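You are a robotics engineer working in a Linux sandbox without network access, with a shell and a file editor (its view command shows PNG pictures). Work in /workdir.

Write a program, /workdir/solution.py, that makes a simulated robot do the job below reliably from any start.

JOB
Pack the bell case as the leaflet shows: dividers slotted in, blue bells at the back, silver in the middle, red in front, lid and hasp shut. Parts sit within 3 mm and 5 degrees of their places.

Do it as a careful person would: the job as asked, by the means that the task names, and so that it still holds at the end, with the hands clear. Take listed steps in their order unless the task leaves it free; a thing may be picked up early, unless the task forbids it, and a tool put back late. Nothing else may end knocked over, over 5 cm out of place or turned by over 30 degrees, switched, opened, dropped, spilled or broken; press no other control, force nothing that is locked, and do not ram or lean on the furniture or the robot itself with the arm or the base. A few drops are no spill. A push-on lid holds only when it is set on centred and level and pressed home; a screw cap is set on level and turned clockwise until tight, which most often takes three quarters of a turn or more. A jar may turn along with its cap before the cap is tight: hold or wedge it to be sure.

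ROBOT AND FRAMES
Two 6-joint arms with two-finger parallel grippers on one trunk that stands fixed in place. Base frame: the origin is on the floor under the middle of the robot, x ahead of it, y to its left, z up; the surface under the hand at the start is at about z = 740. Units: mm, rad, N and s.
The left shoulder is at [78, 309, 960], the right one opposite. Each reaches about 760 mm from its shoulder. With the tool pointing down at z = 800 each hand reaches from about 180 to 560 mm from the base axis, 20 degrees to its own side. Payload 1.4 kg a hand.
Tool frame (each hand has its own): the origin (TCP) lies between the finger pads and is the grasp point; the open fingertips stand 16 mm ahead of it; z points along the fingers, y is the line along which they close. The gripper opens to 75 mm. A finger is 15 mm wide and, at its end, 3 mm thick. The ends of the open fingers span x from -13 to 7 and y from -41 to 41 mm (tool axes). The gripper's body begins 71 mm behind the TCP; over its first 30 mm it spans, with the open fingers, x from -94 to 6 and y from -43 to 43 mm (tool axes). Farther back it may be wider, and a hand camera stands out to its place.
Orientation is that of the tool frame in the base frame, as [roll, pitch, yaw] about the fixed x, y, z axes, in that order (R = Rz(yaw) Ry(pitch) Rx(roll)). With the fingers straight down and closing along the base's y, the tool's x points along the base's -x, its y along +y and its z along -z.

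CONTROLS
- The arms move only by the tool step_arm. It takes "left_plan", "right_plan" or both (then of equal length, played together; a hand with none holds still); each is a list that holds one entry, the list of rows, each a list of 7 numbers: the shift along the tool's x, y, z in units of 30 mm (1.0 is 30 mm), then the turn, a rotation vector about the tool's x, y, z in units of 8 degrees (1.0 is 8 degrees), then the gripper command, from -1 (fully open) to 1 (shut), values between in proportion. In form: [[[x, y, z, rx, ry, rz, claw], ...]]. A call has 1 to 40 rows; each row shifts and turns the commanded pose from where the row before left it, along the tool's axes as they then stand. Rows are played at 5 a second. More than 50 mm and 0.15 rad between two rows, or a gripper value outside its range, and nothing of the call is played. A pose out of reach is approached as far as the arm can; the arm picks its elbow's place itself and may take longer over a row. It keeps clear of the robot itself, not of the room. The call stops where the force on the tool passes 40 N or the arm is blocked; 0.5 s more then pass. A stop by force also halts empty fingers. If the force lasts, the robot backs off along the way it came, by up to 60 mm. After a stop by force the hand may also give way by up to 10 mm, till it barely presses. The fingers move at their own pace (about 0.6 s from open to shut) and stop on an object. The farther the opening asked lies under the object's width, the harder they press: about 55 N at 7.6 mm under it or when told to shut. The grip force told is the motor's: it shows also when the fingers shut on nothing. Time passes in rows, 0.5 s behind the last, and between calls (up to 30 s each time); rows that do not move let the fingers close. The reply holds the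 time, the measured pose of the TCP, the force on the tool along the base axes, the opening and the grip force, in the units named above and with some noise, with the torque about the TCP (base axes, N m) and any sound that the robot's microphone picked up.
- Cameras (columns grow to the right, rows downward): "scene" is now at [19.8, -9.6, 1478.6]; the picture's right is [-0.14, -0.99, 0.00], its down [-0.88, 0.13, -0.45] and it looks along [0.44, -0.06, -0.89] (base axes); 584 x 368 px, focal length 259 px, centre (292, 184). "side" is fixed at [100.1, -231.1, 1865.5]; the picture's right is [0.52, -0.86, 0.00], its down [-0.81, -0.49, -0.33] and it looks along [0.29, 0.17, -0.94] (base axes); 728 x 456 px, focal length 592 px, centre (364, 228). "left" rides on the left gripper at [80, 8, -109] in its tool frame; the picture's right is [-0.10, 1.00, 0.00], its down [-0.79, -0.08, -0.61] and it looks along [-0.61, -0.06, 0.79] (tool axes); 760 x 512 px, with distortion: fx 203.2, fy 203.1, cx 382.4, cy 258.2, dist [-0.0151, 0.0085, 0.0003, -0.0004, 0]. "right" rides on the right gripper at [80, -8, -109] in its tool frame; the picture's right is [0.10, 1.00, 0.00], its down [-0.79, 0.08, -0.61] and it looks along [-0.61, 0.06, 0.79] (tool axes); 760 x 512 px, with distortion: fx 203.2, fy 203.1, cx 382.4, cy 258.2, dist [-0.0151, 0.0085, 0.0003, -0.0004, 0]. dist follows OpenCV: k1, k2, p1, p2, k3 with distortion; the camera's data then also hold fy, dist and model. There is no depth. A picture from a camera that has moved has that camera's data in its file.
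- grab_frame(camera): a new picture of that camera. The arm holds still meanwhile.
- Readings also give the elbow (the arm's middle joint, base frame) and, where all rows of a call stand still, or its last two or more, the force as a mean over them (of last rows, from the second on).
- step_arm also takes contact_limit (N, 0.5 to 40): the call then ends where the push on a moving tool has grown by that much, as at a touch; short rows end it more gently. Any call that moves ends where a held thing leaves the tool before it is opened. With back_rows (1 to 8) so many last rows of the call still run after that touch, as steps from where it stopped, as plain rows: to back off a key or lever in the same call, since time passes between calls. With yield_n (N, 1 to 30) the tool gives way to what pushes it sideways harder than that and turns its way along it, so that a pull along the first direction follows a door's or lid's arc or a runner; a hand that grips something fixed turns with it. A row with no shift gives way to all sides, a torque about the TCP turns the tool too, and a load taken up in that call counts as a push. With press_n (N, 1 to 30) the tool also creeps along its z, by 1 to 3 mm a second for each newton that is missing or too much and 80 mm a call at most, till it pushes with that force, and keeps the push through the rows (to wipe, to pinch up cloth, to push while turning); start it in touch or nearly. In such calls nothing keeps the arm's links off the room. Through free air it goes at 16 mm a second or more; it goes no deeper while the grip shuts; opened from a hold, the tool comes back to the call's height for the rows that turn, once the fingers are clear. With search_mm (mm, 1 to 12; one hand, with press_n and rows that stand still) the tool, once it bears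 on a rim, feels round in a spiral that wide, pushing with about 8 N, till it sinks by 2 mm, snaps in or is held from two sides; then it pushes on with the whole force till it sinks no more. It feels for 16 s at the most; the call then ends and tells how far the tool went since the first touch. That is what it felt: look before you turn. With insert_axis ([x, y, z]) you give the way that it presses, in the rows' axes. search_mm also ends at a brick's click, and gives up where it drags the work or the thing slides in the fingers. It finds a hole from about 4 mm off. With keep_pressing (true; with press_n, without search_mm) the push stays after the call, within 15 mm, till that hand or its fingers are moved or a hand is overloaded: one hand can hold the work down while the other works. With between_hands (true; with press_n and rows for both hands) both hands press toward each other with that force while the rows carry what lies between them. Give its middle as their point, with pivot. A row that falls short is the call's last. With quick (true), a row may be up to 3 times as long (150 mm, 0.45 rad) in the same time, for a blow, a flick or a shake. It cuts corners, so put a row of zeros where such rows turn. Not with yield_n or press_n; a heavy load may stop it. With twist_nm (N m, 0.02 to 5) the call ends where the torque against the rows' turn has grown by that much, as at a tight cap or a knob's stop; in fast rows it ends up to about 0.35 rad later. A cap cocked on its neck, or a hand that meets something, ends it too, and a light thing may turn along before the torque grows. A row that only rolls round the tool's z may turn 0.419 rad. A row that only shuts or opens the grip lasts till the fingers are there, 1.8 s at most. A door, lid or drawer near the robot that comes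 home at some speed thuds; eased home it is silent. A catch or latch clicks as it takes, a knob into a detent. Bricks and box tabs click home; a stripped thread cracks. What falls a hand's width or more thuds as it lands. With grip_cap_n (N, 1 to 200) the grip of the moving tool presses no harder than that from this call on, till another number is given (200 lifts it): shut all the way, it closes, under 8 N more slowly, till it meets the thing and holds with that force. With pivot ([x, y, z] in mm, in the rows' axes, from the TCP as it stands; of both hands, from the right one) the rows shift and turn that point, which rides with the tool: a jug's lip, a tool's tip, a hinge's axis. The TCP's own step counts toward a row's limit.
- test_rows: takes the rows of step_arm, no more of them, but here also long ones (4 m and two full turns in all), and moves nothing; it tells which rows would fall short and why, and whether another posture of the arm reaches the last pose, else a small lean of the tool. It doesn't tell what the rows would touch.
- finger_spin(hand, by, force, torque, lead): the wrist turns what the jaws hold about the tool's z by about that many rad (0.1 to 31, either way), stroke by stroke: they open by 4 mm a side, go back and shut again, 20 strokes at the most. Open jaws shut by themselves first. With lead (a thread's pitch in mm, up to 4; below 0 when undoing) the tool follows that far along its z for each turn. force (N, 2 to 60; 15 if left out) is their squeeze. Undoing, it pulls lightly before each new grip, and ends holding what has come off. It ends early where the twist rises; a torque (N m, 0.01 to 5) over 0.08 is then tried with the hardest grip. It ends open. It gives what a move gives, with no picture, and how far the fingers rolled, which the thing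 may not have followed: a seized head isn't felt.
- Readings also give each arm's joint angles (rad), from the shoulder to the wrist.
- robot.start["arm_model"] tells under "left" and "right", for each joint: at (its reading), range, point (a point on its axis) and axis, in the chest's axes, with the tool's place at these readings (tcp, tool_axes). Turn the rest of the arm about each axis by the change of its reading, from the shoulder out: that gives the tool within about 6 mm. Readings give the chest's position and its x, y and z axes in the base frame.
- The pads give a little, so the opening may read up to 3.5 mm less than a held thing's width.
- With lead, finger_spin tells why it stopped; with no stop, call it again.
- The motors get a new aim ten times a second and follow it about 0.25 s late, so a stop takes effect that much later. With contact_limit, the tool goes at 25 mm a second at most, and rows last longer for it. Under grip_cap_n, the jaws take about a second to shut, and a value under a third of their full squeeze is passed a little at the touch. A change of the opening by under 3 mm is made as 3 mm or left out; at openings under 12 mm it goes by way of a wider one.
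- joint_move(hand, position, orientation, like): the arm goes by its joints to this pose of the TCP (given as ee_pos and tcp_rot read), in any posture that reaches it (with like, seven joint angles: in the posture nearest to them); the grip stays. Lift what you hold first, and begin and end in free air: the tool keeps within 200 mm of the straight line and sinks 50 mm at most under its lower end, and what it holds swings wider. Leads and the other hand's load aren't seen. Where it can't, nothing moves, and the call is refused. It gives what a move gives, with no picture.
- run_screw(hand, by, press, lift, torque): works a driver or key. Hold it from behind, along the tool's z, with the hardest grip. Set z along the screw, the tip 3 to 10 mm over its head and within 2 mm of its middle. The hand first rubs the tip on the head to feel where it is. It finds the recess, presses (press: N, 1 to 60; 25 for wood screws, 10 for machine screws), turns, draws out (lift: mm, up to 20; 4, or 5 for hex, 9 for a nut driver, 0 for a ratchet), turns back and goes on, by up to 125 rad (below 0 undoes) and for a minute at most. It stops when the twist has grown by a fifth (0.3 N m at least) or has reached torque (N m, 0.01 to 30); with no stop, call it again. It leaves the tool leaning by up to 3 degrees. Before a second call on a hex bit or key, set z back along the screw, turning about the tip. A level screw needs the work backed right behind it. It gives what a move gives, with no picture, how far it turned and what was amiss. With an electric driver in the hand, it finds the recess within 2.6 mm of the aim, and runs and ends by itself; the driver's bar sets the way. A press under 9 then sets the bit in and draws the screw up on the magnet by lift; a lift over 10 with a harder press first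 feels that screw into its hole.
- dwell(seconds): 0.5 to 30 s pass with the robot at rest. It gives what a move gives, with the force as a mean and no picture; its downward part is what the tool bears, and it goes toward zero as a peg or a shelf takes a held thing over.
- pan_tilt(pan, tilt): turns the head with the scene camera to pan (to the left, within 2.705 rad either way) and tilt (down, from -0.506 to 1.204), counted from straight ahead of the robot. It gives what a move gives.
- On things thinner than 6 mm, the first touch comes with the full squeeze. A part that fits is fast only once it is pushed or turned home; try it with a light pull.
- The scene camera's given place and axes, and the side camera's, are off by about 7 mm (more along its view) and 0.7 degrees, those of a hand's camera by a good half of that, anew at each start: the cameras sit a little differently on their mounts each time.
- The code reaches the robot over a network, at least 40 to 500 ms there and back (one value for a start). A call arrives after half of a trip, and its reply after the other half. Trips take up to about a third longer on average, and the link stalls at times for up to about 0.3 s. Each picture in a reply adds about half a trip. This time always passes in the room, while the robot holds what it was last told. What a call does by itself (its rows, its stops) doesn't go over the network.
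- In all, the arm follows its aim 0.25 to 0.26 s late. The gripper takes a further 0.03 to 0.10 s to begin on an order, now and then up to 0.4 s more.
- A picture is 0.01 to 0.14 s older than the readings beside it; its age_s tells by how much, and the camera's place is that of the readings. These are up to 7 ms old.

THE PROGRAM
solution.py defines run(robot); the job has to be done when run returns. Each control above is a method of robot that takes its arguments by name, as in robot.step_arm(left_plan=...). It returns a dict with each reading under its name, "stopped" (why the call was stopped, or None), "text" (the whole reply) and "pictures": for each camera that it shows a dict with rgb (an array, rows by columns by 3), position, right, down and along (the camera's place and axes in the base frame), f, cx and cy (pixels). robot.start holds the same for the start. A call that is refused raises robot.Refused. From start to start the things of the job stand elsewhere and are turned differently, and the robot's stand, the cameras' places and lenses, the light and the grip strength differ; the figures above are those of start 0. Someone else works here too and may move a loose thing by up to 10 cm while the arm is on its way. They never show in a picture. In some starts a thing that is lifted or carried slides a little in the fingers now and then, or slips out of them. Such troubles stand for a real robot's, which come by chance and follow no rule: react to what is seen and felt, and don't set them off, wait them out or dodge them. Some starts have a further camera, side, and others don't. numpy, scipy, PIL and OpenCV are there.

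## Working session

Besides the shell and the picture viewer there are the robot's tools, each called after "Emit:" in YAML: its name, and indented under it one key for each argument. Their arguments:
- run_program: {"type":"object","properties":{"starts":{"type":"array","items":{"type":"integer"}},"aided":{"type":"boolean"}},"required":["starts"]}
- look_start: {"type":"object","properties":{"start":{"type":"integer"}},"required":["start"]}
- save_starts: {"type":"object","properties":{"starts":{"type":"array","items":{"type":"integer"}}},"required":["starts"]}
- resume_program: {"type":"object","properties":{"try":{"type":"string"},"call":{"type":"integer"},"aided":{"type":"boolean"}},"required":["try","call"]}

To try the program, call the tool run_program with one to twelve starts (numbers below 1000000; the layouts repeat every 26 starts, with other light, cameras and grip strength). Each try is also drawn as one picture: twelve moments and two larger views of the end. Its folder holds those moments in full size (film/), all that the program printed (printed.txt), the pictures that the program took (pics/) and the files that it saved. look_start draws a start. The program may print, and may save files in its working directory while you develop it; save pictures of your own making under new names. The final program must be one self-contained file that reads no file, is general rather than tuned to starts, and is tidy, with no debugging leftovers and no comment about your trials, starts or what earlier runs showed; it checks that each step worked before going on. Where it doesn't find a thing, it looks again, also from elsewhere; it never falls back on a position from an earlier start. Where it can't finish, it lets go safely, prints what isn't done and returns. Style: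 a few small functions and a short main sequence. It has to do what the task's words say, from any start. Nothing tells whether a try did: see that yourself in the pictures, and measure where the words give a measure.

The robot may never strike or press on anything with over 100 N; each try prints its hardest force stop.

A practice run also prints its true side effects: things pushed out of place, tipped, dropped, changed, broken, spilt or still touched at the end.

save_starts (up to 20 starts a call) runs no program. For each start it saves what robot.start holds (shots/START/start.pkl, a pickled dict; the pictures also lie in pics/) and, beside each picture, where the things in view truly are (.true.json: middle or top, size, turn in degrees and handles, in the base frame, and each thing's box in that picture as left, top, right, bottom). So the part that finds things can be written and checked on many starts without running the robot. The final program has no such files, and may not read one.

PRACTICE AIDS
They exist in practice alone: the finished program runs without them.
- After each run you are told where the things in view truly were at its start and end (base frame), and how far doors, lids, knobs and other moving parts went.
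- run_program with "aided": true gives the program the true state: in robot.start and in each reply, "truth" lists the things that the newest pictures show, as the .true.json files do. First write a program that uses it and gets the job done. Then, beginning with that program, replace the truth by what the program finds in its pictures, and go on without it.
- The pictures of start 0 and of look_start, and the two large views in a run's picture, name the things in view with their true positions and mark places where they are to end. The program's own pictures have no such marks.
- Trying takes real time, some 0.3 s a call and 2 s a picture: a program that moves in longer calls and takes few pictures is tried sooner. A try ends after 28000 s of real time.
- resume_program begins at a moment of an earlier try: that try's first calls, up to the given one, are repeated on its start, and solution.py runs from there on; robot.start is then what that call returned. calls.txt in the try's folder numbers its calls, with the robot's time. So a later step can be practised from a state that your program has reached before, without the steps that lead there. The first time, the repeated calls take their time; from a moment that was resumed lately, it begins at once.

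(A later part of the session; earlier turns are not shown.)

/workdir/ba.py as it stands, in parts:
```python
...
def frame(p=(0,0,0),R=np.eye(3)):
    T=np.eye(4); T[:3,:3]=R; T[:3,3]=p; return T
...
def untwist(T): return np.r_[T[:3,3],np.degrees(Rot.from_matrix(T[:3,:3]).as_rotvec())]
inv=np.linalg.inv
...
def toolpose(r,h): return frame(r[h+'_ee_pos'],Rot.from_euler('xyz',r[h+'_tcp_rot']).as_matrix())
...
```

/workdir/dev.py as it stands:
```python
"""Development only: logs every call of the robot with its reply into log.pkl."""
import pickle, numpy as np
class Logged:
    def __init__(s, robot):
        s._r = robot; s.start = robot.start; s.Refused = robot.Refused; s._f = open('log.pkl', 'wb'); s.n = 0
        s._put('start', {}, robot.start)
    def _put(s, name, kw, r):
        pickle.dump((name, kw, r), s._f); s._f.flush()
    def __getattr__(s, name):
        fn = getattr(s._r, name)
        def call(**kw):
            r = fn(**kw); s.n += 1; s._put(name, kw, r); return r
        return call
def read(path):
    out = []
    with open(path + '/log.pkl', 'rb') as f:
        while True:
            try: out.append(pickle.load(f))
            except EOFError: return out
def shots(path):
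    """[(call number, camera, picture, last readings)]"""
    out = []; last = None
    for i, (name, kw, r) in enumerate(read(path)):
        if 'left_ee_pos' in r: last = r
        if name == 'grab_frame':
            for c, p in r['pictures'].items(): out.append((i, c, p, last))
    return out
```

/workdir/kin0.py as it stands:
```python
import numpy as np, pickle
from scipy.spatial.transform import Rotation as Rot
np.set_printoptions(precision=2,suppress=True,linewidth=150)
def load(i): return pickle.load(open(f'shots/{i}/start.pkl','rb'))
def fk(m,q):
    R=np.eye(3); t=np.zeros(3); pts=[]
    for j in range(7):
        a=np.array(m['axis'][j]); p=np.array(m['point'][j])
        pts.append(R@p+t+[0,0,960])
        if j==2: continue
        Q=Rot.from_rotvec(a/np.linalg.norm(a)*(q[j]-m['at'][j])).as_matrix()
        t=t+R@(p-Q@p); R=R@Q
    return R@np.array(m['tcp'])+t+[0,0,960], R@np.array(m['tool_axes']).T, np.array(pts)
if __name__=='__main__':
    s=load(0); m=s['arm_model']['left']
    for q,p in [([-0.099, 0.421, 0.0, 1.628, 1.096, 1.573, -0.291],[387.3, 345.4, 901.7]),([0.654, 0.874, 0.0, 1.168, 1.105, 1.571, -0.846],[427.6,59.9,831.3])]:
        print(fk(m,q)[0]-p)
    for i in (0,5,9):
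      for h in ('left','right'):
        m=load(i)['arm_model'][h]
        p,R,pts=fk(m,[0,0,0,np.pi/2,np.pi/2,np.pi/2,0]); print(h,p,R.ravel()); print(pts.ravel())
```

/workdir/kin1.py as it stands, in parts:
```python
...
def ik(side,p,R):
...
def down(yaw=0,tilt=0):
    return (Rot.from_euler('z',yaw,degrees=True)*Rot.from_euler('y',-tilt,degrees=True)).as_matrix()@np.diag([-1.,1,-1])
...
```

View /workdir/start0/pics/000_scene.png

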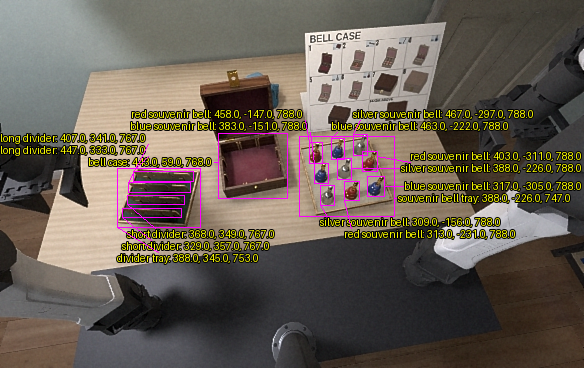

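View /workdir/start0/pics/000_side.png

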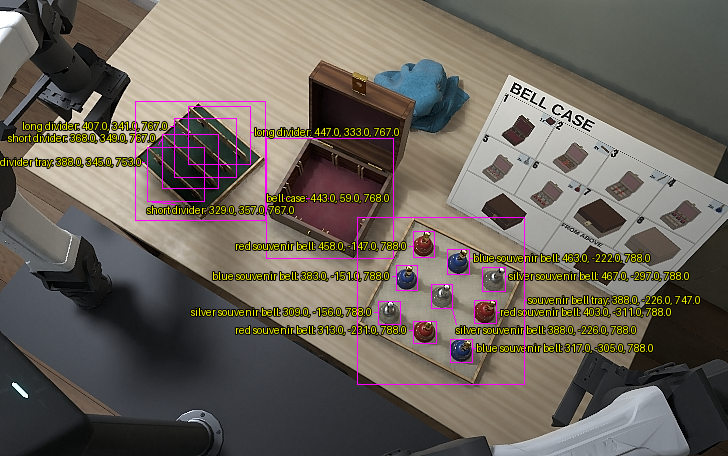

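```bash
cd /workdir && cat g_case.py g_case2.py g_rack.py
```

```text
from ba import *
import dev,pickle,time
E=np.eye(4)
G=(-1,3,-1)
def model(g):
    a,b,h,ai,bi,fz=g['a'],g['b'],g['h'],g['ai'],g['bi'],g['fz']; S=[];B=[]
    for s in (1,-1):
        S+=[((-a,s*b,h),(a,s*b,h),(0,0,0),'oy'),((-ai,s*bi,h),(ai,s*bi,h),(0,s,0),'iy',G),((s*ai,-bi,h),(s*ai,bi,h),(s,0,0),'ix',G)]
        S+=[((-ai,s*bi,fz),(ai,s*bi,fz),(0,-s,0),'fy'),((s*ai,-bi,fz),(s*ai,bi,fz),(-s,0,0),'fx')]
        S+=[((-a,s*b,0),(a,s*b,0),(0,s,0),'by'),((-a,s*b,0),(-a,s*b,h),(-1,s,0),'v')]
        B+=[(E,(-a,min(s*b,s*bi),0),(a,max(s*b,s*bi),h)),(E,(min(s*a,s*ai),-b,0),(max(s*a,s*ai),b,h))]
    S+=[((-a,-b,h),(-a,b,h),(0,0,0),'ofront'),((-a,-b,0),(-a,b,0),(-1,0,0),'bfront')]
    if 'rx' in g:
        rg,rw,rp,rh=g['rg'],g['rw'],g['rp'],g['rh']
        for s in (1,-1):
            for u in (1,-1):
                for w in (1,-1):
                    for sw,c,wall in ((0,g['rx'],bi),(1,g['ry'],ai)):
                        f=lambda al,out,z:((al,s*out,z) if sw==0 else (s*out,al,z))
                        S+=[(f(u*c+w*rg,wall-rp,fz+2),f(u*c+w*rg,wall-rp,rh-6),f(w,0,0),'rib',G),(f(u*c+w*(rg+rw),wall-rp,fz+2),f(u*c+w*(rg+rw),wall-rp,rh-6),f(-w,0,0),'rib',G)]
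                        p=np.array([f(u*c+w*rg,wall-rp,fz),f(u*c+w*(rg+rw),wall,rh)]); B+=[(E,p.min(0),p.max(0))]
    return S,B+[(E,(-a,-b,0),(a,b,fz))]
g=dict(a=85.5,b=94.5,h=56,ai=77.5,bi=86.5,fz=8)
if __name__=='__main__':
    W=flat(443,59,4)@frame((4,0,0)); obs=[]; t0=time.time()
    for i,c,p,r in dev.shots('runs/004_start0')[9:-4]:
        o=Obs(); o.v=View(p); o.i=i; o.h=c; o.r=r; o.tool=toolpose(r,c); o.M=inv(o.tool)@o.v.T; o.mask=hand_mask(o.v,o.M,r[c+'_finger_gap'])
        o.C=inv(o.v.T)@W
        o.q=refit(o,model,g,[7,7,7,2.5,2.5,2.5],35),refit(o,model,g,[2,2,2,1,1,1],10,40); obs.append(o)
    print(time.time()-t0)
    g=bundle(obs,model,g,[],[1,1,1])
    g=bundle(obs,model,g,['a','h','ai','bi','fz'],[1,1,.7,.7,.7])
    for o in obs: print(o.i,o.h,np.round(o.q,2),np.median(np.abs(o.off[o.ok])).round(2),o.ok.sum(),untwist(inv(o.tool)@W@inv(o.C)@inv(o.M)))
    pickle.dump((obs,g),open('v/case_obs.pkl','wb'))
from g_case import *
obs,g=pickle.load(open('v/case_obs.pkl','rb'))
g.update(rx=26.3,ry=29.3,rg=1.7,rw=3,rp=5,rh=50)
g=bundle(obs,model,g,['rx','ry','rg','rw','rp'],[2,2,1.5,1.5,1,1,1],step=3)
g=bundle(obs,model,g,['a','h','ai','bi','fz','rx','ry','rg','rw','rp'],[1,1,.7,.7,.7,.7],step=3)
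S,_=model(g)
for h in ('left','right'):
    print(h); bundle([o for o in obs if o.h==h],model,g,['a','h','ai','bi','fz','rx','ry','rg','rw','rp'],[1,.7,.7,.7,.7],step=3)
g=bundle(obs,model,g,[],[.7,.7],step=3)
for k,s in enumerate(S[:16]):
    r=[np.concatenate([o.off[o.ok&(o.I==k)] for o in obs if o.h==h]) for h in ('left','right')]
    print(k,s[3],np.array(s[0]),[(len(x),np.median(x).round(2),x.std().round(2)) for x in r if len(x)])
pickle.dump((obs,g),open('v/case_obs2.pkl','wb'))
# orthographic mosaics on planes
def ortho(o,org,u,w,nu,nw,res=.15):
    a,b=np.meshgrid(np.arange(*nu,res),np.arange(*nw,res)); P=np.array(org)+a[...,None]*u+b[...,None]*w
    im=cv2.remap(o.v.rgb,o.v.px(ap(o.C,P)).astype(np.float32),None,cv2.INTER_CUBIC)
    im=(255*(im/255.)**.7).astype(np.uint8)
    for x in np.arange(np.ceil(nu[0]/5)*5,nu[1],5):
        for y in np.arange(np.ceil(nw[0]/5)*5,nw[1],5): cv2.circle(im,(int((x-nu[0])/res),int((y-nw[0])/res)),1+(x%25==0 and y%25==0)*2,(0,255,0),-1)
    return im
ob={o.i:o for o in obs}
ex,ey,ez=np.eye(3)
save('v/a.png',[ortho(ob[95],(0,-g['bi']+g['rp'],0),ex,-ez,(-45,45),(-62,0),.12)*0+ortho(ob[89],(g['ai']-g['rp'],0,0),ey,-ez,(-45,45),(-62,0),.12)*0+ortho(ob[95],(g['ai']-g['rp'],0,0),ey,-ez,(-45,45),(-62,0),.12),
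 ortho(ob[97],(0,g['bi']-g['rp'],0),ex,-ez,(-45,45),(-62,0),.12), ortho(ob[95],(0,0,50),ex,ey,(-45,45),(-100,-60),.12), ortho(ob[89],(-g['a'],0,0),ey,-ez,(-45,45),(-62,0),.12)])
from ba import *
import dev,pickle
E=np.eye(4)
Rr=(2,-1,0)
def model(g):
    a,b,h,w,t,zt,sp=[g[k] for k in 'a b h w t zt sp'.split()]; S=[];B=[]
    for s in (1,-1):
        S+=[((-a,s*b,h),(a,s*b,h),(0,0,0),'o'),((s*a,-b,h),(s*a,b,h),(0,0,0),'o'),((-a,s*b,0),(a,s*b,0),(0,s,0),'b'),((s*a,-b,0),(s*a,b,0),(s,0,0),'b'),
            ((-a+w,s*(b-w),h),(a-w,s*(b-w),h),(0,s,0),'i',Rr),((s*(a-w),-b+w,h),(s*(a-w),b-w,h),(s,0,0),'i',Rr)]
        B+=[(E,(-a,min(s*b,s*(b-w)),0),(a,max(s*b,s*(b-w)),h)),(E,(min(s*a,s*(a-w)),-b,0),(max(s*a,s*(a-w)),b,h))]
    for k,L in zip((-1.5,-.5,.5,1.5),(g['ls'],g['ls'],g['ll'],g['ll'])):
        x=k*sp
        for s in (1,-1):
            S+=[((x+s*t,-L,zt),(x+s*t,L,zt),(-s,0,0),'top',Rr),((x-t,s*L,zt),(x+t,s*L,zt),(0,-s,0),'end',Rr)]
            for u in (1,-1): S+=[((x+u*t,s*L,16),(x+u*t,s*L,zt),(-u,-s,0),'vert',Rr)]
        B+=[(E,(x-t,-L,6),(x+t,L,zt))]
    return S,B+[(E,(-a,-b,0),(a,b,6))]
g=dict(a=90,b=100,h=14,w=5,t=1.25,zt=48,sp=40,ls=76.5,ll=85.5)
if __name__=='__main__':
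    obs=[]
    for d,pos,sl in (('runs/004_start0',(388,345,-11),slice(0,9)),('runs/005_start3',(415,443,35),slice(7,11)),('runs/005_start12',(437,390,4),slice(7,11)),('runs/005_start21',(350,397,5),slice(7,11)),('runs/005_start10',(460,271,-18),slice(7,11))):
      W=flat(*pos)
      for i,c,p,r in dev.shots(d)[sl]:
        o=Obs(); o.v=View(p); o.i=(d,i); o.h=c; o.r=r; o.tool=toolpose(r,c); o.M=inv(o.tool)@o.v.T; o.mask=hand_mask(o.v,o.M,r[c+'_finger_gap'])
        o.C=inv(o.v.T)@W
        o.q=refit(o,model,g,[7,7,7,2.5,2.5,2.5],35,400),refit(o,model,g,[2,2,2,1,1,1],10,40); obs.append(o)
    g=bundle(obs,model,g,['h','w'],[2,2,1,1,1],step=3)
    g=bundle(obs,model,g,'a h w t zt sp ls ll'.split(),[1,1,1,.7,.7,.7],step=3)
    for o in obs: print(o.i,np.round(o.q,2),np.median(np.abs(o.off[o.ok])).round(2),o.ok.sum())
    pickle.dump((obs,g),open('v/rack_obs.pkl','wb'))
    def ortho(o,org,u,w,nu,nw,res=.15):
        a,b=np.meshgrid(np.arange(*nu,res),np.arange(*nw,res)); P=np.array(org)+a[...,None]*u+b[...,None]*w
        im=cv2.remap(o.v.rgb,o.v.px(ap(o.C,P)).astype(np.float32),None,cv2.INTER_CUBIC)
        im=(255*(im/255.)**.6).astype(np.uint8)
        for x in np.arange(np.ceil(nu[0]/5)*5,nu[1],5):
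            for y in np.arange(np.ceil(nw[0]/5)*5,nw[1],5): cv2.circle(im,(int((x-nu[0])/res),int((y-nw[0])/res)),1+(x%25==0 and y%25==0)*2,(0,255,0),-1)
        return im
    ex,ey,ez=np.eye(3)
    save('v/a.png',[ortho(obs[10],(-61.25,0,0),ey,-ez,(-95,95),(-52,2),.13),ortho(obs[9],(18.75,0,0),ey,-ez,(-95,95),(-52,2),.13),overlay(obs[11].v,obs[11].uv[obs[11].ok][::3],(200,100,560,300),4,gain=1.5)],1)
```

```bash
cd /workdir && cat g_bell.py g_bell2.py g_hand.py; cat mont.py; ls runs runs/005_start3; cat shots/0/pics/*scene.true.json | head -80
```

```text
from ba import *
import dev,pickle
E=np.eye(4)
def model(g):
    a,b,h,w=g['a'],g['a'],g['h'],g['w']; S=[];B=[]
    for s in (1,-1):
        S+=[((-a,s*b,h),(a,s*b,h),(0,0,0),'o'),((s*a,-b,h),(s*a,b,h),(0,0,0),'o'),((-a,s*b,0),(a,s*b,0),(0,s,0),'b'),((s*a,-b,0),(s*a,b,0),(s,0,0),'b'),
            ((-a+w,s*(b-w),h),(a-w,s*(b-w),h),(0,0,0),'i'),((s*(a-w),-b+w,h),(s*(a-w),b-w,h),(0,0,0),'i'),
            ((-a+w,s*(b-w),6),(a-w,s*(b-w),6),(0,-s,0),'f'),((s*(a-w),-b+w,6),(s*(a-w),b-w,6),(-s,0,0),'f')]
        B+=[(E,(-a,min(s*b,s*(b-w)),0),(a,max(s*b,s*(b-w)),h)),(E,(min(s*a,s*(a-w)),-b,0),(max(s*a,s*(a-w)),b,h))]
    return S,B+[(E,(-a,-b,0),(a,b,6))]
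g=dict(a=119.8,h=13.3,w=4.6)
if __name__=='__main__':
    obs=[]
    for d,pos in (('runs/005_start3',(385,-140,0)),('runs/005_start12',(435,-140,0)),('runs/005_start21',(345,-170,1)),('runs/005_start10',(435,-290,0)),('runs/005_start14',(392,-286,5))):
      W=flat(*pos)
      for i,c,p,r in dev.shots(d)[-5:]:
        o=Obs(); o.v=View(p); o.i=(d,i); o.h=c; o.r=r; o.tool=toolpose(r,c); o.M=inv(o.tool)@o.v.T; o.mask=hand_mask(o.v,o.M,r[c+'_finger_gap'])
        o.C=inv(o.v.T)@W
        o.q=refit(o,model,g,[7,7,7,2.5,2.5,2.5],35,600),refit(o,model,g,[2,2,2,1,1,1],10,100); obs.append(o)
    g=bundle(obs,model,g,['h','w'],[2,2,1,1,1,.7],step=3)
    for o in obs: print(o.i,np.round(o.q,2),np.median(np.abs(o.off[o.ok])).round(2),o.ok.sum(),untwist(inv(o.tool)@o.v.T@o.C@inv(o.C))[:0],end='; ')
    pickle.dump((obs,g),open('v/tray_obs.pkl','wb'))
    def ortho(o,x,y,res=.15):
        e=inv(o.C)[:3,3]-[x,y,0]; u=np.cross([0,0,1],e); u/=np.linalg.norm(u)
        nu=(-26,26);nw=(-92,16)
        a,b=np.meshgrid(np.arange(*nu,res),np.arange(*nw,res)); P=np.array([x,y,6])+a[...,None]*u+b[...,None]*np.array([0,0,-1])
        im=cv2.remap(o.v.rgb,o.v.px(ap(o.C,P)).astype(np.float32),None,cv2.INTER_CUBIC)
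        im=(255*(im/255.)**.8).astype(np.uint8)
        for x in np.arange(np.ceil(nu[0]/5)*5,nu[1],5):
            for y in np.arange(np.ceil(nw[0]/5)*5,nw[1],5): cv2.circle(im,(int((x-nu[0])/res),int((y-nw[0])/res)),1+(x%25==0 and y%25==0)*2,(0,255,0),-1)
        return im
    save('v/a.png',[ortho(obs[6],-75,-75),ortho(obs[11],0,-75),ortho(obs[11],-75,75),ortho(obs[16],0,75)],4)
from g_bell import *
obs,g=pickle.load(open('v/tray_obs.pkl','rb'))
Z=np.array([0,2,6,12,20,27,32,36,39,43,48,55,62,68,73,76,79,82,83.5,84.]); R=np.array([20.7,20.3,18.3,16,14.3,13.3,12,9.5,6,5,4.2,4.9,5.7,5.9,5,5,5.5,4.3,2.2,0])
def contour(eye,R):
    z=np.arange(.5,84,1.); r=np.interp(z,Z,R); sl=np.gradient(r,z); rho=np.hypot(*eye[:2]); a0=np.arctan2(eye[1],eye[0])
    c=(r+sl*(eye[2]-z))/rho; k=np.abs(c)<1
    a=np.r_[a0+np.arccos(c[k]),a0-np.arccos(c[k]),np.linspace(0,2*np.pi,60,endpoint=False)]
    z=np.r_[z[k],z[k],np.zeros(60)]; sl=np.r_[sl[k],sl[k],np.zeros(60)]; r=np.interp(z,Z,R)
    rad=np.c_[np.cos(a),np.sin(a),0*a]; P=rad*r[:,None]+[0,0,1]*z[:,None]; N=rad-[0,0,1]*sl[:,None]
    V=eye-P; V/=np.linalg.norm(V,axis=1)[:,None]; D=np.cross(N,V); D[-60:]=np.cross(rad[-60:],[0,0,1]); D/=np.linalg.norm(D,axis=1)[:,None]
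    Q=P[:,None]+V[:,None]*np.arange(-60,90,2)[:,None]; inside=(np.hypot(Q[...,0],Q[...,1])<np.interp(Q[...,2],Z,R,0,0)-.15)
    ok=~inside[:,30:].any(1)
    return P[ok],D[ok],N[ok],rad[ok],z[ok]
items=[]
for o in obs:
    for x,y,col in ((-75,-75,'b'),(-75,0,'r'),(0,-75,'r'),(0,75,'b'),(75,0,'b'),(75,75,'r')):
        uv=o.v.px(ap(o.C,[[x,y,6],[x,y,50],[x,y,90]]))
        if look(o.mask,uv).any() or 'start3' in o.i[0] and (x,y)==(-75,0): continue
        items.append([o,np.array([x,y,6.]),col,np.array([x,y,6.])])
R0=R.copy()
for rad_ in (3,3,2,2,1,1,1,.7,.7,.7):
    N_=2*len(items)+len(Z); H=np.eye(N_)*.3; b=np.zeros(N_); b[-len(Z):]=.3*(R0-R); rr=[]
    for j,(o,p,col,_) in enumerate(items):
        P,D,Nn,rad,z=contour(inv(o.C)[:3,3]-p,R); P=P+p
        uv,n,tg,pol=normals(o.v,o.C,P,D,Nn); pos,st=profiles(o.v,uv,n,tg,np.zeros((len(P),3)),rad_+2); w=st*np.exp(-.5*(pos/rad_)**2); k=w.argmax(1); ii=np.arange(len(k)); off=pos[ii,k]; w=w[ii,k]
        d=lambda e:((o.v.px(ap(o.C,P+.01*e))-uv)*n).sum(1)/.01
        J=np.c_[d(np.array([1,0,0])),d(np.array([0,1,0])),d(rad)[:,None]*np.array([np.interp(z,Z,e) for e in np.eye(len(Z))]).T]
        ix=np.r_[2*j,2*j+1,N_-len(Z):N_]; H[np.ix_(ix,ix)]+=J.T@(J*w[:,None]); b[ix]+=J.T@(w*off); rr+=list(off[w>.2])
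    x=np.linalg.solve(H,b)
    for j,it in enumerate(items): it[1][:2]+=x[2*j:2*j+2]
    R[:-1]+=x[-len(Z):-1]
print(np.median(np.abs(rr)),list(zip(Z.tolist(),R.round(1).tolist())))
e=np.array([it[1]-it[3] for it in items]); print(len(e),e.mean(0),e.std(0),np.median(np.abs(e),0))
from ba import *
import pickle,dev,glob
# name: (finger sign, points, bright direction, fixed coords)
L={'inA':(-1,[(-12,0,8),(-44,0,-34)],(-1,1,1),'z'),
   'inB':(1,[(-12,0,8),(-36,0,-24)],(-1,-1,1),'z'),
   'outA':(-1,[(3,-2.5,13),(3.6,-6.5,-8),(3.7,-23,-46)],(0,-1,0),'z'),
   'outB':(1,[(3,2.5,13),(3.6,6.5,-8),(4,20,-42)],(0,1,0),'z'),
   'outB2':(1,[(6,22.9,-50),(5,24,-61)],(0,1,0),'z'),
   'baseA':(-1,[(5,-17,-64.1),(-28,-16,-64.9)],(0,-1,0),'x'),
   'baseB':(1,[(4,21.4,-67.6),(-22,19.9,-68.7)],(0,1,0),'x'),
   'brk':(1,[(7.3,-12,-62.6),(7.2,-30,-62.7)],(0,0,1),'y'),
   'body':(0,[(.6,-25,-69.3),(1.7,-3,-69.8)],(0,0,1),'y')}
g={}; free=[]
for k,(sg,P,b,fx) in L.items():
    for i,p in enumerate(P):
        for a,c in enumerate('xyz'):
            g[f'{k}{i}{c}']=p[a]
            if c!=fx and f'{k}{i}{c}' not in ('inA0y','inB0y'): free.append(f'{k}{i}{c}')
def segs(g,gap,side):
    S=[]
    for k,(sg,P,b,fx) in L.items():
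        Q=[np.array([g[f'{k}{i}x'],side*(g[f'{k}{i}y']+sg*gap/2),g[f'{k}{i}z']]) for i in range(len(P))]
        S+=[(Q[i],Q[i+1],np.array(b)*[1,side,1],k) for i in range(len(Q)-1)]
    return S
groups=[]
def add(pics,h,name):
    O=[]
    for p,r in pics:
        o=Obs(); o.v=View(p); o.v.lum=None; o.gap=r[h+'_finger_gap']; o.mask=Z; o.M0=inv(toolpose(r,h))@o.v.T; O.append(o)
    groups.append(dict(O=O,side=1 if h=='left' else -1,x=np.zeros(6),M=O[0].M0,name=(name,h)))
Z=np.zeros((512,760),np.uint8)
for i in range(26):
    s=pickle.load(open(f'shots/{i}/start.pkl','rb'))
    for h in ('left','right'):
        pics=[(s['pictures'][h],s)]
        if i==0: pics+=[(p,r) for n,c,p,r in dev.shots('runs/004_start0') if c==h and (n<20 or n%5==0) and n<111]
        for d in glob.glob(f'runs/005_start{i}'): pics=[(p,r) for n,c,p,r in dev.shots(d) if c==h][:6]+pics
        add(pics,h,i)
SIG=np.array([3,3,5,.5,.5,.5]); g0=dict(g)
I,t=samples(segs(g,75,1),2)
for rnd in range(2):
  for gr in groups:
    o=gr['O'][0]; o.C=inv(gr['M']); o.M=np.eye(4)
    for sg,R in ((SIG,30),(SIG/4,10)): q=refit(o,lambda g:(segs(g,o.gap,gr['side']),[]),g,sg,R,step=2)
    gr['x']=untwist(o.C@gr['M'])
  for R in (3,3,2,2,1.5,1.5,1,1,1,.7,.7,.7)[rnd*4:]:
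    N=6*len(groups)+len(free); H=np.zeros((N,N)); b=np.zeros(N); rr=[]; cache={}
    for j,gr in enumerate(groups):
        C=twist(gr['x'])@inv(gr['M']); ix=np.r_[6*j:6*j+6,N-len(free):N]
        for o in gr['O']:
            key=(round(o.gap,1),gr['side'])
            if key not in cache: cache[key]=pts(segs(g,*key),I,t),[pts(segs({**g,k:g[k]+.01},*key),I,t)[0] for k in free]
            (P,D,Bd),dP=cache[key]
            uv,n,tg,pol=normals(o.v,C,P,D,Bd); pos,st=profiles(o.v,uv,n,tg,np.ones((len(P),3)),R+2); w=st*np.exp(-.5*(pos/R)**2); k=w.argmax(1); ii=np.arange(len(k)); off=pos[ii,k]; w=w[ii,k]
            if o.gap<60: w=w*np.array([not (s[3] in('body','brk','baseA','baseB') or s[3].startswith('in')and o.gap<15) for s in segs(g,75,1)])[I]
            J=np.array([((o.v.px(ap(twist(gr['x']+e*.01)@inv(gr['M']),P))-uv)*n).sum(1)/.01 for e in np.eye(6)]+[((o.v.px(ap(C,q))-uv)*n).sum(1)/.01 for q in dP]).T
            H[np.ix_(ix,ix)]+=J.T@(J*w[:,None]); b[ix]+=J.T@(w*off); o.uv=uv; o.off=off; o.w=w; rr+=list(off[w>.2])
    sig=np.r_[np.tile(SIG,len(groups)),[6]*len(free)]; x0=np.r_[np.concatenate([gr['x'] for gr in groups]),[g[k]-g0[k] for k in free]]
    x=np.linalg.solve(H+np.diag(.3/sig**2),b-.3*x0/sig**2)
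    for j,gr in enumerate(groups): gr['x']+=x[6*j:6*j+6]
    for k,d in zip(free,x[N-len(free):]): g[k]+=d
  print(np.median(np.abs(rr)))
X=np.array([gr['x'] for gr in groups]); print(X.mean(0),X.std(0)); print(X[0::2].mean(0),X[1::2].mean(0))
for gr in groups[:2]: print(untwist(gr['M']@inv(twist(gr['x']))@inv(gr['M'])))
print(np.array([gr['O'][0].w.mean() for gr in groups]))
for j,s in enumerate(segs(g,0,1)):
    r=[np.concatenate([o.off[(o.w>.2)&(I==j)] for gr in groups[k::2] for o in gr['O']]) for k in (0,1)]; print(s[3],s[0],s[1],[(len(x),float(x.mean().round(2)),float(x.std().round(2))) for x in r])
pickle.dump((g,[(gr['name'],gr['M']@inv(twist(gr['x']))) for gr in groups]),open('v/hand.pkl','wb'))
save('v/a.png',[overlay(o.v,o.uv,(200,215,570,400),2,gain=2) for o in (groups[6]['O'][0],groups[6]['O'][2],groups[7]['O'][0],groups[7]['O'][1])],2)
import sys
from PIL import Image
# usage: mont.py out cols scale crop(l,t,r,b|-) files...
out,cols,sc,crop=sys.argv[1],int(sys.argv[2]),float(sys.argv[3]),sys.argv[4]
ims=[Image.open(f).convert('RGB') for f in sys.argv[5:]]
if crop!='-': ims=[im.crop(tuple(map(int,crop.split(',')))) for im in ims]
ims=[im.resize((int(im.width*sc),int(im.height*sc)),Image.BICUBIC) for im in ims]
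w,h=max(i.width for i in ims),max(i.height for i in ims)
M=Image.new('RGB',(w*cols,h*((len(ims)+cols-1)//cols)))
for j,im in enumerate(ims): M.paste(im,((j%cols)*w,(j//cols)*h))
M.save(out)
runs:
003_start0
004_start0
005_start10
005_start12
005_start14
005_start21
005_start24
005_start3

runs/005_start3:
calls.txt
film
film.png
log.pkl
pics
printed.txt
solution.py
{"time_s": 0.0, "things": [{"name": "bell case", "centre": [443.0, 59.0, 768.0], "size": [189.0, 179.0, 56.0], "yaw": -86.0, "tilt": 0, "foot_top_z": [740.0, 796.0], "box": [218, 133, 287, 198]}, {"name": "long divider", "centre": [447.0, 333.0, 767.0], "size": [171.0, 2.0, 42.0], "yaw": -101.0, "tilt": 0, "foot_top_z": [746.0, 788.0], "box": [133, 171, 193, 181]}, {"name": "short divider", "centre": [368.0, 349.0, 767.0], "size": [153.0, 2.0, 42.0], "yaw": -101.0, "tilt": 180, "foot_top_z": [746.0, 788.0], "box": [127, 195, 184, 204]}, {"name": "long divider", "centre": [407.0, 341.0, 767.0], "size": [171.0, 2.0, 42.0], "yaw": -101.0, "tilt": 0, "foot_top_z": [746.0, 788.0], "box": [128, 182, 190, 192]}, {"name": "short divider", "centre": [329.0, 357.0, 767.0], "size": [153.0, 2.0, 42.0], "yaw": -101.0, "tilt": 180, "foot_top_z": [746.0, 788.0], "box": [122, 208, 181, 217]}, {"name": "blue souvenir bell", "centre": [463.0, -222.0, 788.0], "size": [40.0, 42.0, 84.0], "yaw": 93.0, "tilt": 0, "foot_top_z": [746.0, 830.0], "box": [331, 138, 344, 159]}, {"name": "blue souvenir bell", "centre": [317.0, -305.0, 788.0], "size": [40.0, 42.0, 84.0], "yaw": 93.0, "tilt": 0, "foot_top_z": [746.0, 830.0], "box": [367, 176, 384, 196]}, {"name": "blue souvenir bell", "centre": [383.0, -151.0, 788.0], "size": [40.0, 42.0, 84.0], "yaw": 93.0, "tilt": 0, "foot_top_z": [746.0, 830.0], "box": [314, 163, 328, 183]}, {"name": "silver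 souvenir bell", "centre": [309.0, -156.0, 788.0], "size": [40.0, 42.0, 84.0], "yaw": 93.0, "tilt": 0, "foot_top_z": [746.0, 830.0], "box": [320, 185, 334, 205]}, {"name": "silver souvenir bell", "centre": [467.0, -297.0, 788.0], "size": [40.0, 42.0, 84.0], "yaw": 93.0, "tilt": 0, "foot_top_z": [746.0, 830.0], "box": [353, 134, 367, 155]}, {"name": "silver souvenir bell", "centre": [388.0, -226.0, 788.0], "size": [40.0, 42.0, 84.0], "yaw": 93.0, "tilt": 0, "foot_top_z": [746.0, 830.0], "box": [337, 158, 351, 179]}, {"name": "red souvenir bell", "centre": [403.0, -311.0, 788.0], "size": [40.0, 42.0, 84.0], "yaw": -112.0, "tilt": 0, "foot_top_z": [746.0, 830.0], "box": [362, 151, 377, 171]}, {"name": "red souvenir bell", "centre": [458.0, -147.0, 788.0], "size": [40.0, 42.0, 84.0], "yaw": 93.0, "tilt": 0, "foot_top_z": [746.0, 830.0], "box": [309, 142, 322, 163]}, {"name": "red souvenir bell", "centre": [313.0, -231.0, 788.0], "size": [40.0, 42.0, 84.0], "yaw": 93.0, "tilt": 0, "foot_top_z": [746.0, 830.0], "box": [344, 181, 359, 200]}, {"name": "divider tray", "centre": [388.0, 345.0, 753.0], "size": [200.0, 180.0, 26.0], "yaw": -101.0, "tilt": 0, "foot_top_z": [740.0, 766.0], "box": [117, 168, 200, 227]}, {"name": "souvenir bell tray", "centre": [388.0, -226.0, 747.0], "size": [240.0, 240.0, 14.0], "yaw": -87.0, "tilt": 0, "foot_top_z": [740.0, 754.0], "box": [299, 136, 394, 216]}]}
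```

```bash
cd /workdir && ls runs/005_start3/pics && python3 mont.py v/a.png 3 0.75 - runs/005_start3/pics/*_left.png | true; python3 - <<'E'
import json,glob
for i in range(26):
    T=json.load(open(glob.glob(f'/workdir/shots/{i}/pics/*scene.true.json')[0]))['things']
    for f in glob.glob(f'/workdir/shots/{i}/pics/*.true.json'):
        T+=json.load(open(f))['things']
    d={t['name']:t for t in T}
    print(i,[(d[n]['centre'][:2],d[n]['yaw']+90) if n in d else None for n in ('divider tray','bell case','souvenir bell tray')])
E
```

```text
000_left.json
000_left.png
000_right.json
000_right.png
000_scene.json
000_scene.png
000_side.json
000_side.png
005_scene.json
005_scene.png
007_left.json
007_left.png
009_left.json
009_left.png
012_left.json
012_left.png
014_right.json
014_right.png
016_right.json
016_right.png
019_right.json
019_right.png
022_left.json
022_left.png
025_left.json
025_left.png
027_left.json
027_left.png
030_left.json
030_left.png
034_left.json
034_left.png
036_left.json
036_left.png
039_left.json
039_left.png
044_right.json
044_right.png
046_right.json
046_right.png
048_right.json
048_right.png
051_right.json
051_right.png
053_right.json
053_right.png
0 [([388.0, 345.0], -11.0), ([443.0, 59.0], 4.0), ([388.0, -226.0], 3.0)]
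1 [None, ([383.0, 168.0], 1.0), ([334.0, -135.0], -5.0)]
2 [None, ([430.0, -28.0], 7.0), ([384.0, -289.0], 2.0)]
3 [None, ([430.0, 127.0], -21.0), None]
4 [None, ([503.0, 170.0], 7.0), None]
5 [None, ([477.0, 141.0], 11.0), None]
6 [([466.0, 335.0], -2.0), ([450.0, 34.0], -8.0), ([435.0, -240.0], 0.0)]
7 [None, ([400.0, 127.0], -4.0), ([335.0, -140.0], 0.0)]
8 [([448.0, 326.0], -7.0), ([461.0, 29.0], -9.0), ([444.0, -222.0], 1.0)]
9 [None, ([423.0, 152.0], 1.0), None]
10 [([460.0, 271.0], -18.0), ([454.0, 16.0], 8.0), ([435.0, -290.0], 0.0)]
11 [None, ([455.0, 49.0], -21.0), ([391.0, -238.0], 1.0)]
12 [None, ([506.0, 139.0], 14.0), None]
13 [None, ([477.0, 63.0], -1.0), None]
14 [None, ([441.0, -25.0], -16.0), ([392.0, -286.0], 5.0)]
15 [None, ([426.0, 119.0], 5.0), ([381.0, -128.0], 0.0)]
16 [([409.0, 337.0], 17.0), ([455.0, 61.0], 23.0), ([385.0, -240.0], 0.0)]
17 [None, ([447.0, 153.0], 0.0), None]
18 [None, ([476.0, 93.0], 13.0), None]
19 [None, ([458.0, 164.0], -4.0), None]
20 [None, ([408.0, -9.0], -20.0), ([385.0, -290.0], 0.0)]
21 [None, ([348.0, 119.0], 1.0), None]
22 [None, ([412.0, -24.0], -3.0), ([385.0, -290.0], 0.0)]
23 [None, ([403.0, 73.0], 11.0), ([341.0, -193.0], 0.0)]
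24 [None, ([396.0, 193.0], -24.0), ([346.0, -77.0], 1.0)]
25 [None, ([437.0, 84.0], 1.0), ([394.0, -232.0], 1.0)]
```

View /workdir/v/a.png

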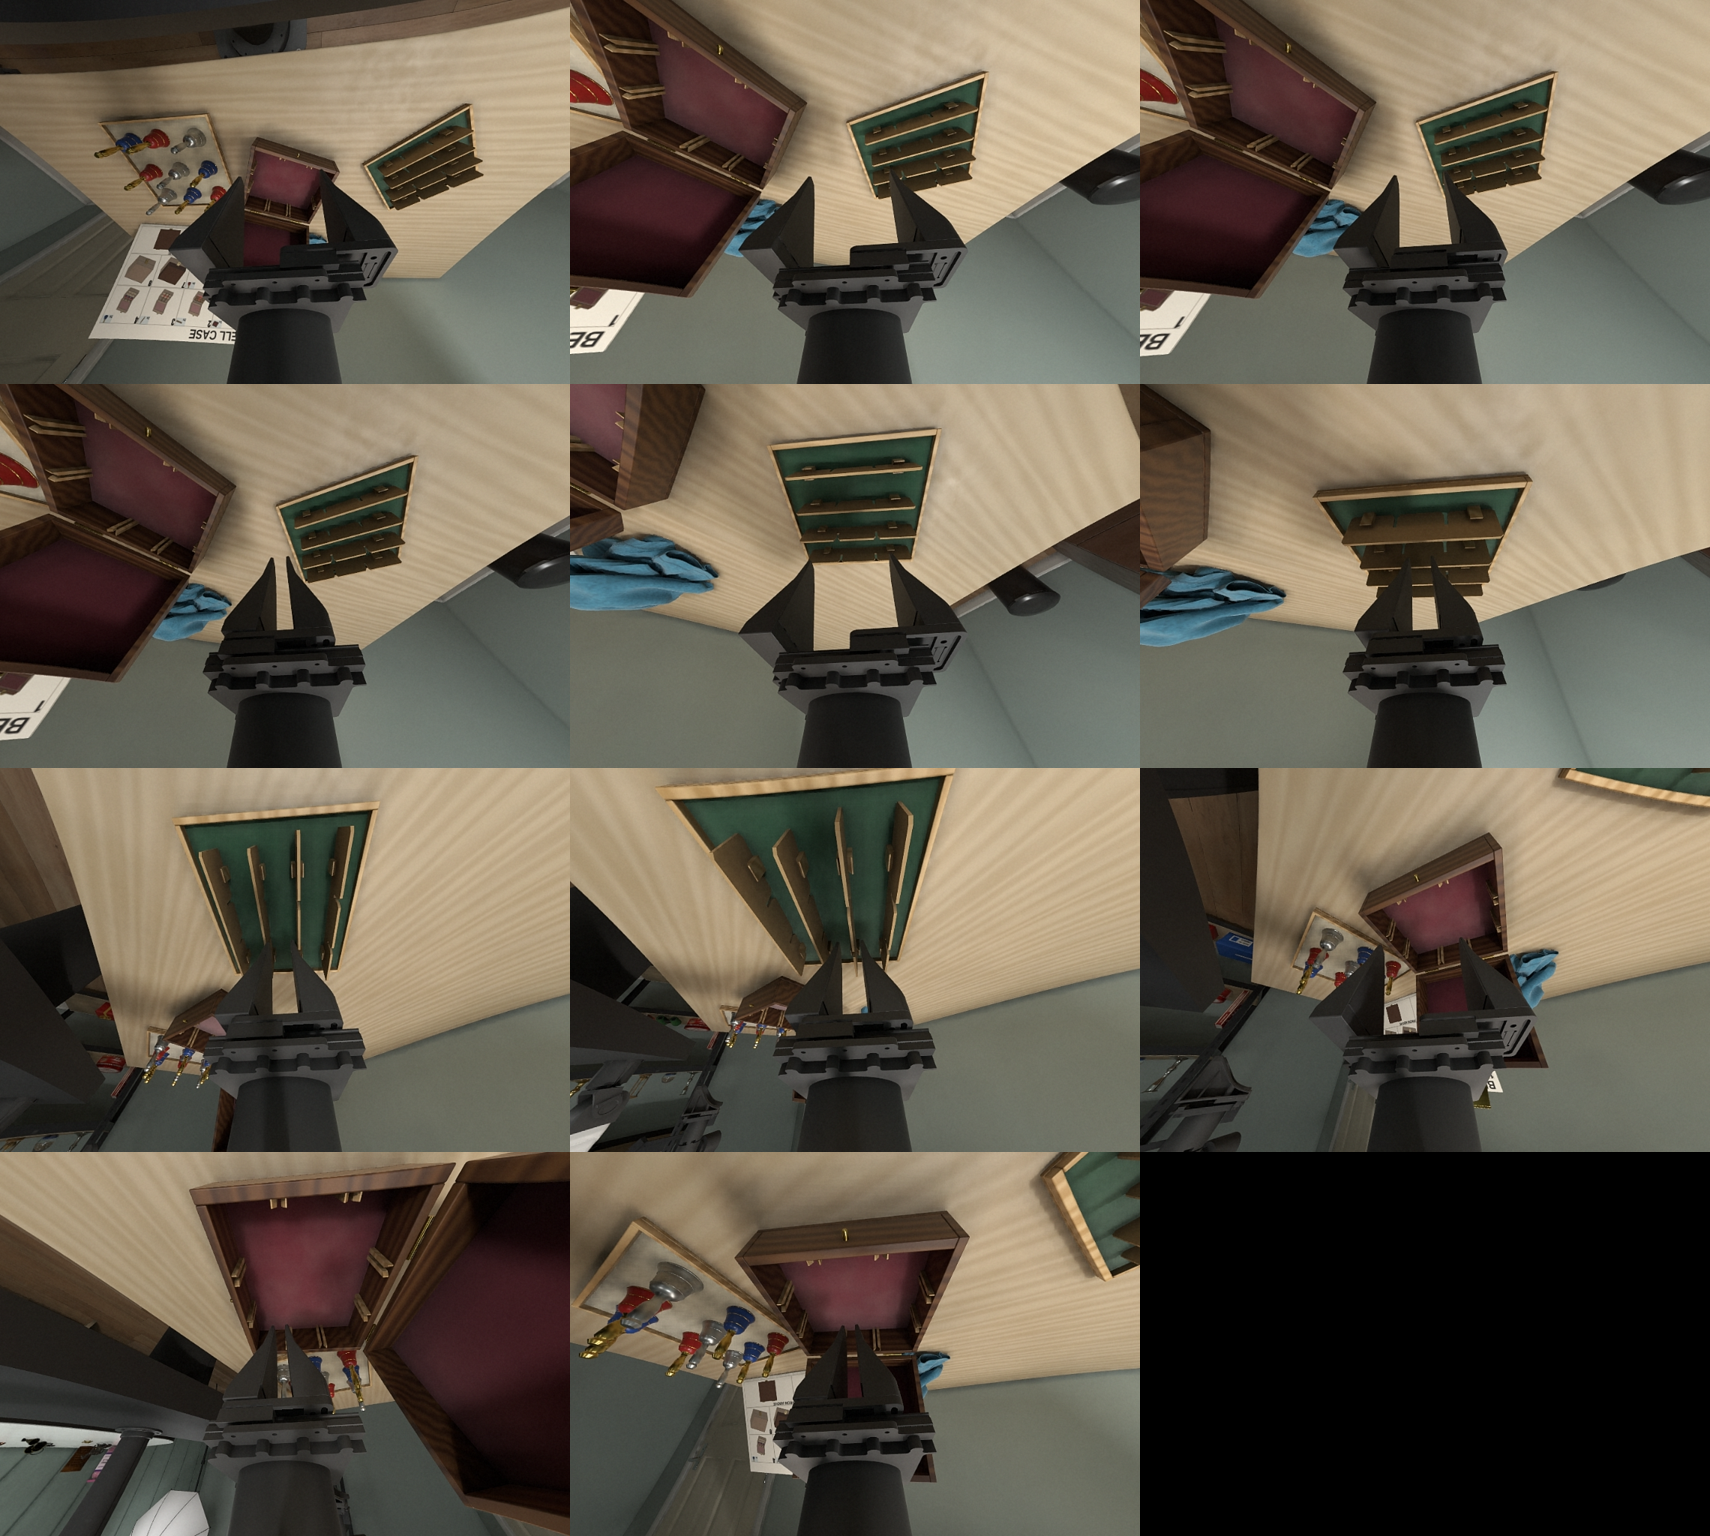

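```bash
cd /workdir && cat > solution.py <<'E'
import sys, time; sys.path.insert(0,'/workdir')
import numpy as np, dev
from kin1 import ik, down, Rot
from ba import frame, inv, untwist, toolpose
def rot(ax,a): return frame(R=Rot.from_euler(ax,a).as_matrix())
def fk(side,q):
    T=frame((60,300*side,960))@rot('z',-side*q[0])@frame((20,0,0))@rot('y',q[1])@frame((0,0,264))@rot('y',q[2]-np.pi/2)@frame((245,0,60))@rot('y',q[3]-np.pi/2)@frame((0,0,-74))@rot('x',side*(q[4]-np.pi/2))@rot('z',side*q[5])
    return T@frame((-44,0,-166.3),np.diag([-1.,1,-1]))
def IK(T): return ik(1,T[:3,3],T[:3,:3])
def run(robot):
    robot=dev.Logged(robot); r=robot.start; cmd=[toolpose(r,'left')]
    def send(Ts,g=1,**kw):
        rows=[]
        for T in Ts:
            e=untwist(inv(cmd[0])@T); rows.append([float(x) for x in (*e[:3]/30,*e[3:]/8,g)]); cmd[0]=T
        t=time.time(); r=robot.step_arm(left_plan=[rows],**kw); return r
    def line(T,n):
        q0,q1=IK(cmd[0]),IK(T); return [fk(1,q0+(q1-q0)*(i+1)/n) for i in range(n)]
    def show(tag,r):
        T=toolpose(r,'left'); print(tag,round(r['clock'],1),np.degrees(IK(cmd[0])-IK(T)),np.degrees(IK(T)-q0),cmd[0][:3,3]-T[:3,3],r['left_force'],r['stopped'])
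    T0=frame((450,200,900),down(-20,25)); q0=IK(T0)
    r=send(line(T0,14)); show('arr',r)
    show('dw',robot.dwell(seconds=3))
    x=0
    for d in [.2]*7+[-.2]*14+[.2]*7+[1,1,-1,-1,-1,1]:
        x+=d; show('%.1f'%x,send([fk(1,q0+np.radians(x))]))
    show('dw',robot.dwell(seconds=5))
    T1=frame((300,200,790),down(0,0)); q0=IK(T1)
    show('above',send(line(T1,12)))
    t=time.time()
    r=send(line(frame((300,200,735),down(0,0)),12),contact_limit=8); show('touch',r); print(r['text'])
    for i in range(3):
        show('zero',send([cmd[0]]))
    for i in range(4):
        show('up',send([frame((0,0,5))@cmd[0]]))
E
```

```text
(no output)
```

Emit:
run_program:
  starts: [2]

```text
start 2: the program ran to its end; ended at 58 s after 46 calls; force stops 0; side effects: none; picture: runs/006_start2/film.png
truly, at the start (base frame, mm): bell case middle [430.0, -28.0, 768.0], turned -83.0 degrees; long divider middle [462.0, 274.0, 767.0], turned -80.0 degrees; short divider middle [384.0, 261.0, 767.0], turned -80.0 degrees; long divider middle [423.0, 267.0, 767.0], turned -80.0 degrees; short divider middle [344.0, 254.0, 767.0], turned -80.0 degrees; blue souvenir bell middle [459.0, -286.0, 788.0], turned 92.0 degrees; blue souvenir bell middle [312.0, -366.0, 788.0], turned 92.0 degrees; blue souvenir bell middle [381.0, -214.0, 788.0], turned 92.0 degrees; silver souvenir bell middle [307.0, -217.0, 788.0], turned 92.0 degrees; silver souvenir bell middle [462.0, -361.0, 788.0], turned 92.0 degrees; silver souvenir bell middle [384.0, -289.0, 788.0], turned 92.0 degrees; red souvenir bell middle [387.0, -364.0, 788.0], turned 92.0 degrees; red souvenir bell middle [456.0, -211.0, 788.0], turned 92.0 degrees; red souvenir bell middle [309.0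, -291.0, 788.0], turned 92.0 degrees; souvenir bell tray middle [384.0, -289.0, 747.0], turned -88.0 degrees; brass hasp middle [563.0, -11.0, 991.0], turned to 80.0 degrees (shut 0.0, open 100.0)
truly, at the end (base frame, mm): bell case middle [430.0, -28.0, 768.0], turned -83.0 degrees; long divider middle [462.0, 274.0, 767.0], turned -80.0 degrees; short divider middle [384.0, 261.0, 767.0], turned -80.0 degrees; long divider middle [423.0, 267.0, 767.0], turned -80.0 degrees; short divider middle [344.0, 254.0, 767.0], turned -80.0 degrees; blue souvenir bell middle [459.0, -286.0, 788.0], turned 92.0 degrees; blue souvenir bell middle [312.0, -366.0, 788.0], turned 92.0 degrees; blue souvenir bell middle [381.0, -214.0, 788.0], turned 92.0 degrees; silver souvenir bell middle [307.0, -217.0, 788.0], turned 92.0 degrees; silver souvenir bell middle [462.0, -361.0, 788.0], turned 92.0 degrees; silver souvenir bell middle [384.0, -289.0, 788.0], turned 92.0 degrees; red souvenir bell middle [387.0, -364.0, 788.0], turned 92.0 degrees; red souvenir bell middle [456.0, -211.0, 788.0], turned 92.0 degrees; red souvenir bell middle [309.0, -291.0, 788.0], turned 92.0 degrees; divider tray middle [403.0, 264.0, 753.0], turned -80.0 degrees; souvenir bell tray middle [384.0, -289.0, 747.0], turned -88.0 degrees
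truly, parts that move: brass hasp turns from 0 (shut) to 100 (open) degrees: 80 at the start, 80 to 80 on the way, 80 at the end; bell case lid turns from 0 (shut) to 100 (open) degrees: 100 at the start, 100 to 100 on the way, 100 at the end
[-3.6, 0.2, -2.0] None
0.0 39.2 [0.27 0.11 0.48 0.16 0.36 0.13] [-0.27 -0.11 -0.48 -0.16 -0.36 -0.13] [-3.5 -0.1 -3.5] [5.2, 0.0, 0.6] None
dw 45.0 [0.24 0.12 0.35 0.28 0.35 0.11] [-0.24 -0.12 -0.35 -0.28 -0.35 -0.11] [-3.3  0.  -3. ] [0.1, 0.2, 0.3] None
above 48.1 [ 0.23  0.29  0.25 -0.2   0.1   0.02] [-0.23 -0.29 -0.25  0.2  -0.1  -0.02] [-2.  -0.1 -2. ] [-4.6, 1.8, 1.3] None
touch 50.9 [-0.05  3.77  1.08 -5.14  0.01 -0.25] [ 0.05  6.14  1.12 -6.96 -0.01  0.25] [ -0.7   0.7 -21.6] [1.1, 0.3, 0.7] stopped in row 11 (left hand): the force on the tool changed by as much as was asked; the commanded pose now lies on the row's line, as far along as the tool got
clock: 50.9
left_ee_pos: [300.7, 199.3, 756.6]
left_tcp_rot: [3.14, -0.005, -3.138]
left_force: [1.1, 0.3, 0.7]
left_wrist_torque: [0.02, 0.05, -0.02]
left_finger_gap: 0.0
left_grip_force: 39.3
left_joint angles: [0.339, 0.492, 0.0, 2.21, 0.447, 1.569, 0.342]
left_elbow: [196.1, 251.9, 1193.2]
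right_ee_pos: [317.8, -234.1, 969.3]
right_tcp_rot: [3.135, 0.004, 3.14]
right_force: [-0.2, -0.4, 0.6]
right_wrist_torque: [0.0, -0.07, 0.0]
right_finger_gap: 75.0
right_grip_force: 0.0
right_joint angles: [0.211, 0.136, 0.0, 1.723, 1.279, 1.566, 0.213]
right_elbow: [114.9, -288.0, 1222.1]
left joints allow a turn about the tool's z of: [2.443, -1.745]
chest position: [-0.1, 0.0, 960.0]
chest axes: [[1.0, 0.0, 0.0], [0.0, 1.0, 0.0], [0.0, 0.0, 1.0]]
head pan, tilt: [-0.201, 1.08]
stopped in row 11 (left hand): the force on the tool changed by as much as was asked; the commanded pose now lies on the row's line, as far along as the tool got
zero 51.9 [-0.01  3.76  1.06 -5.11  0.01 -0.22] [ 0.01  6.15  1.14 -6.99 -0.01  0.22] [ -0.7   0.5 -21.5] [0.0, 1.2, 0.5] None
zero 52.8 [-0.01  3.76  1.06 -5.11  0.01 -0.22] [ 0.01  6.15  1.14 -6.99 -0.01  0.22] [ -0.7   0.5 -21.5] [-0.7, 0.6, 0.5] None
zero 53.8 [-0.01  3.76  1.06 -5.11  0.01 -0.22] [ 0.01  6.15  1.14 -6.99 -0.01  0.22] [ -0.7   0.5 -21.5] [0.2, -0.1, -0.2] None
up 54.7 [-0.02  3.03  1.16 -4.85  0.02 -0.22] [ 0.02  5.91  0.96 -6.2  -0.02  0.22] [  0.3   0.2 -18.5] [1.0, 0.3, -0.9] None
up 55.6 [ 0.05  3.19  1.06 -4.77  0.09 -0.15] [-0.05  4.78  0.95 -5.21 -0.09  0.15] [  0.4   0.  -19. ] [-0.9, 1.2, -1.1] None
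up 56.5 [ 0.06  3.08  1.09 -4.69  0.09 -0.14] [-0.06  3.95  0.78 -4.21 -0.09  0.14] [  0.5  -0.1 -18.6] [-0.3, 0.2, -1.4] None
up 57.4 [ 0.04  3.07  1.18 -4.77  0.09 -0.17] [-0.04  3.01  0.55 -3.04 -0.09  0.17] [  0.6   0.  -18.9] [0.2, 0.5, -2.1] None
```

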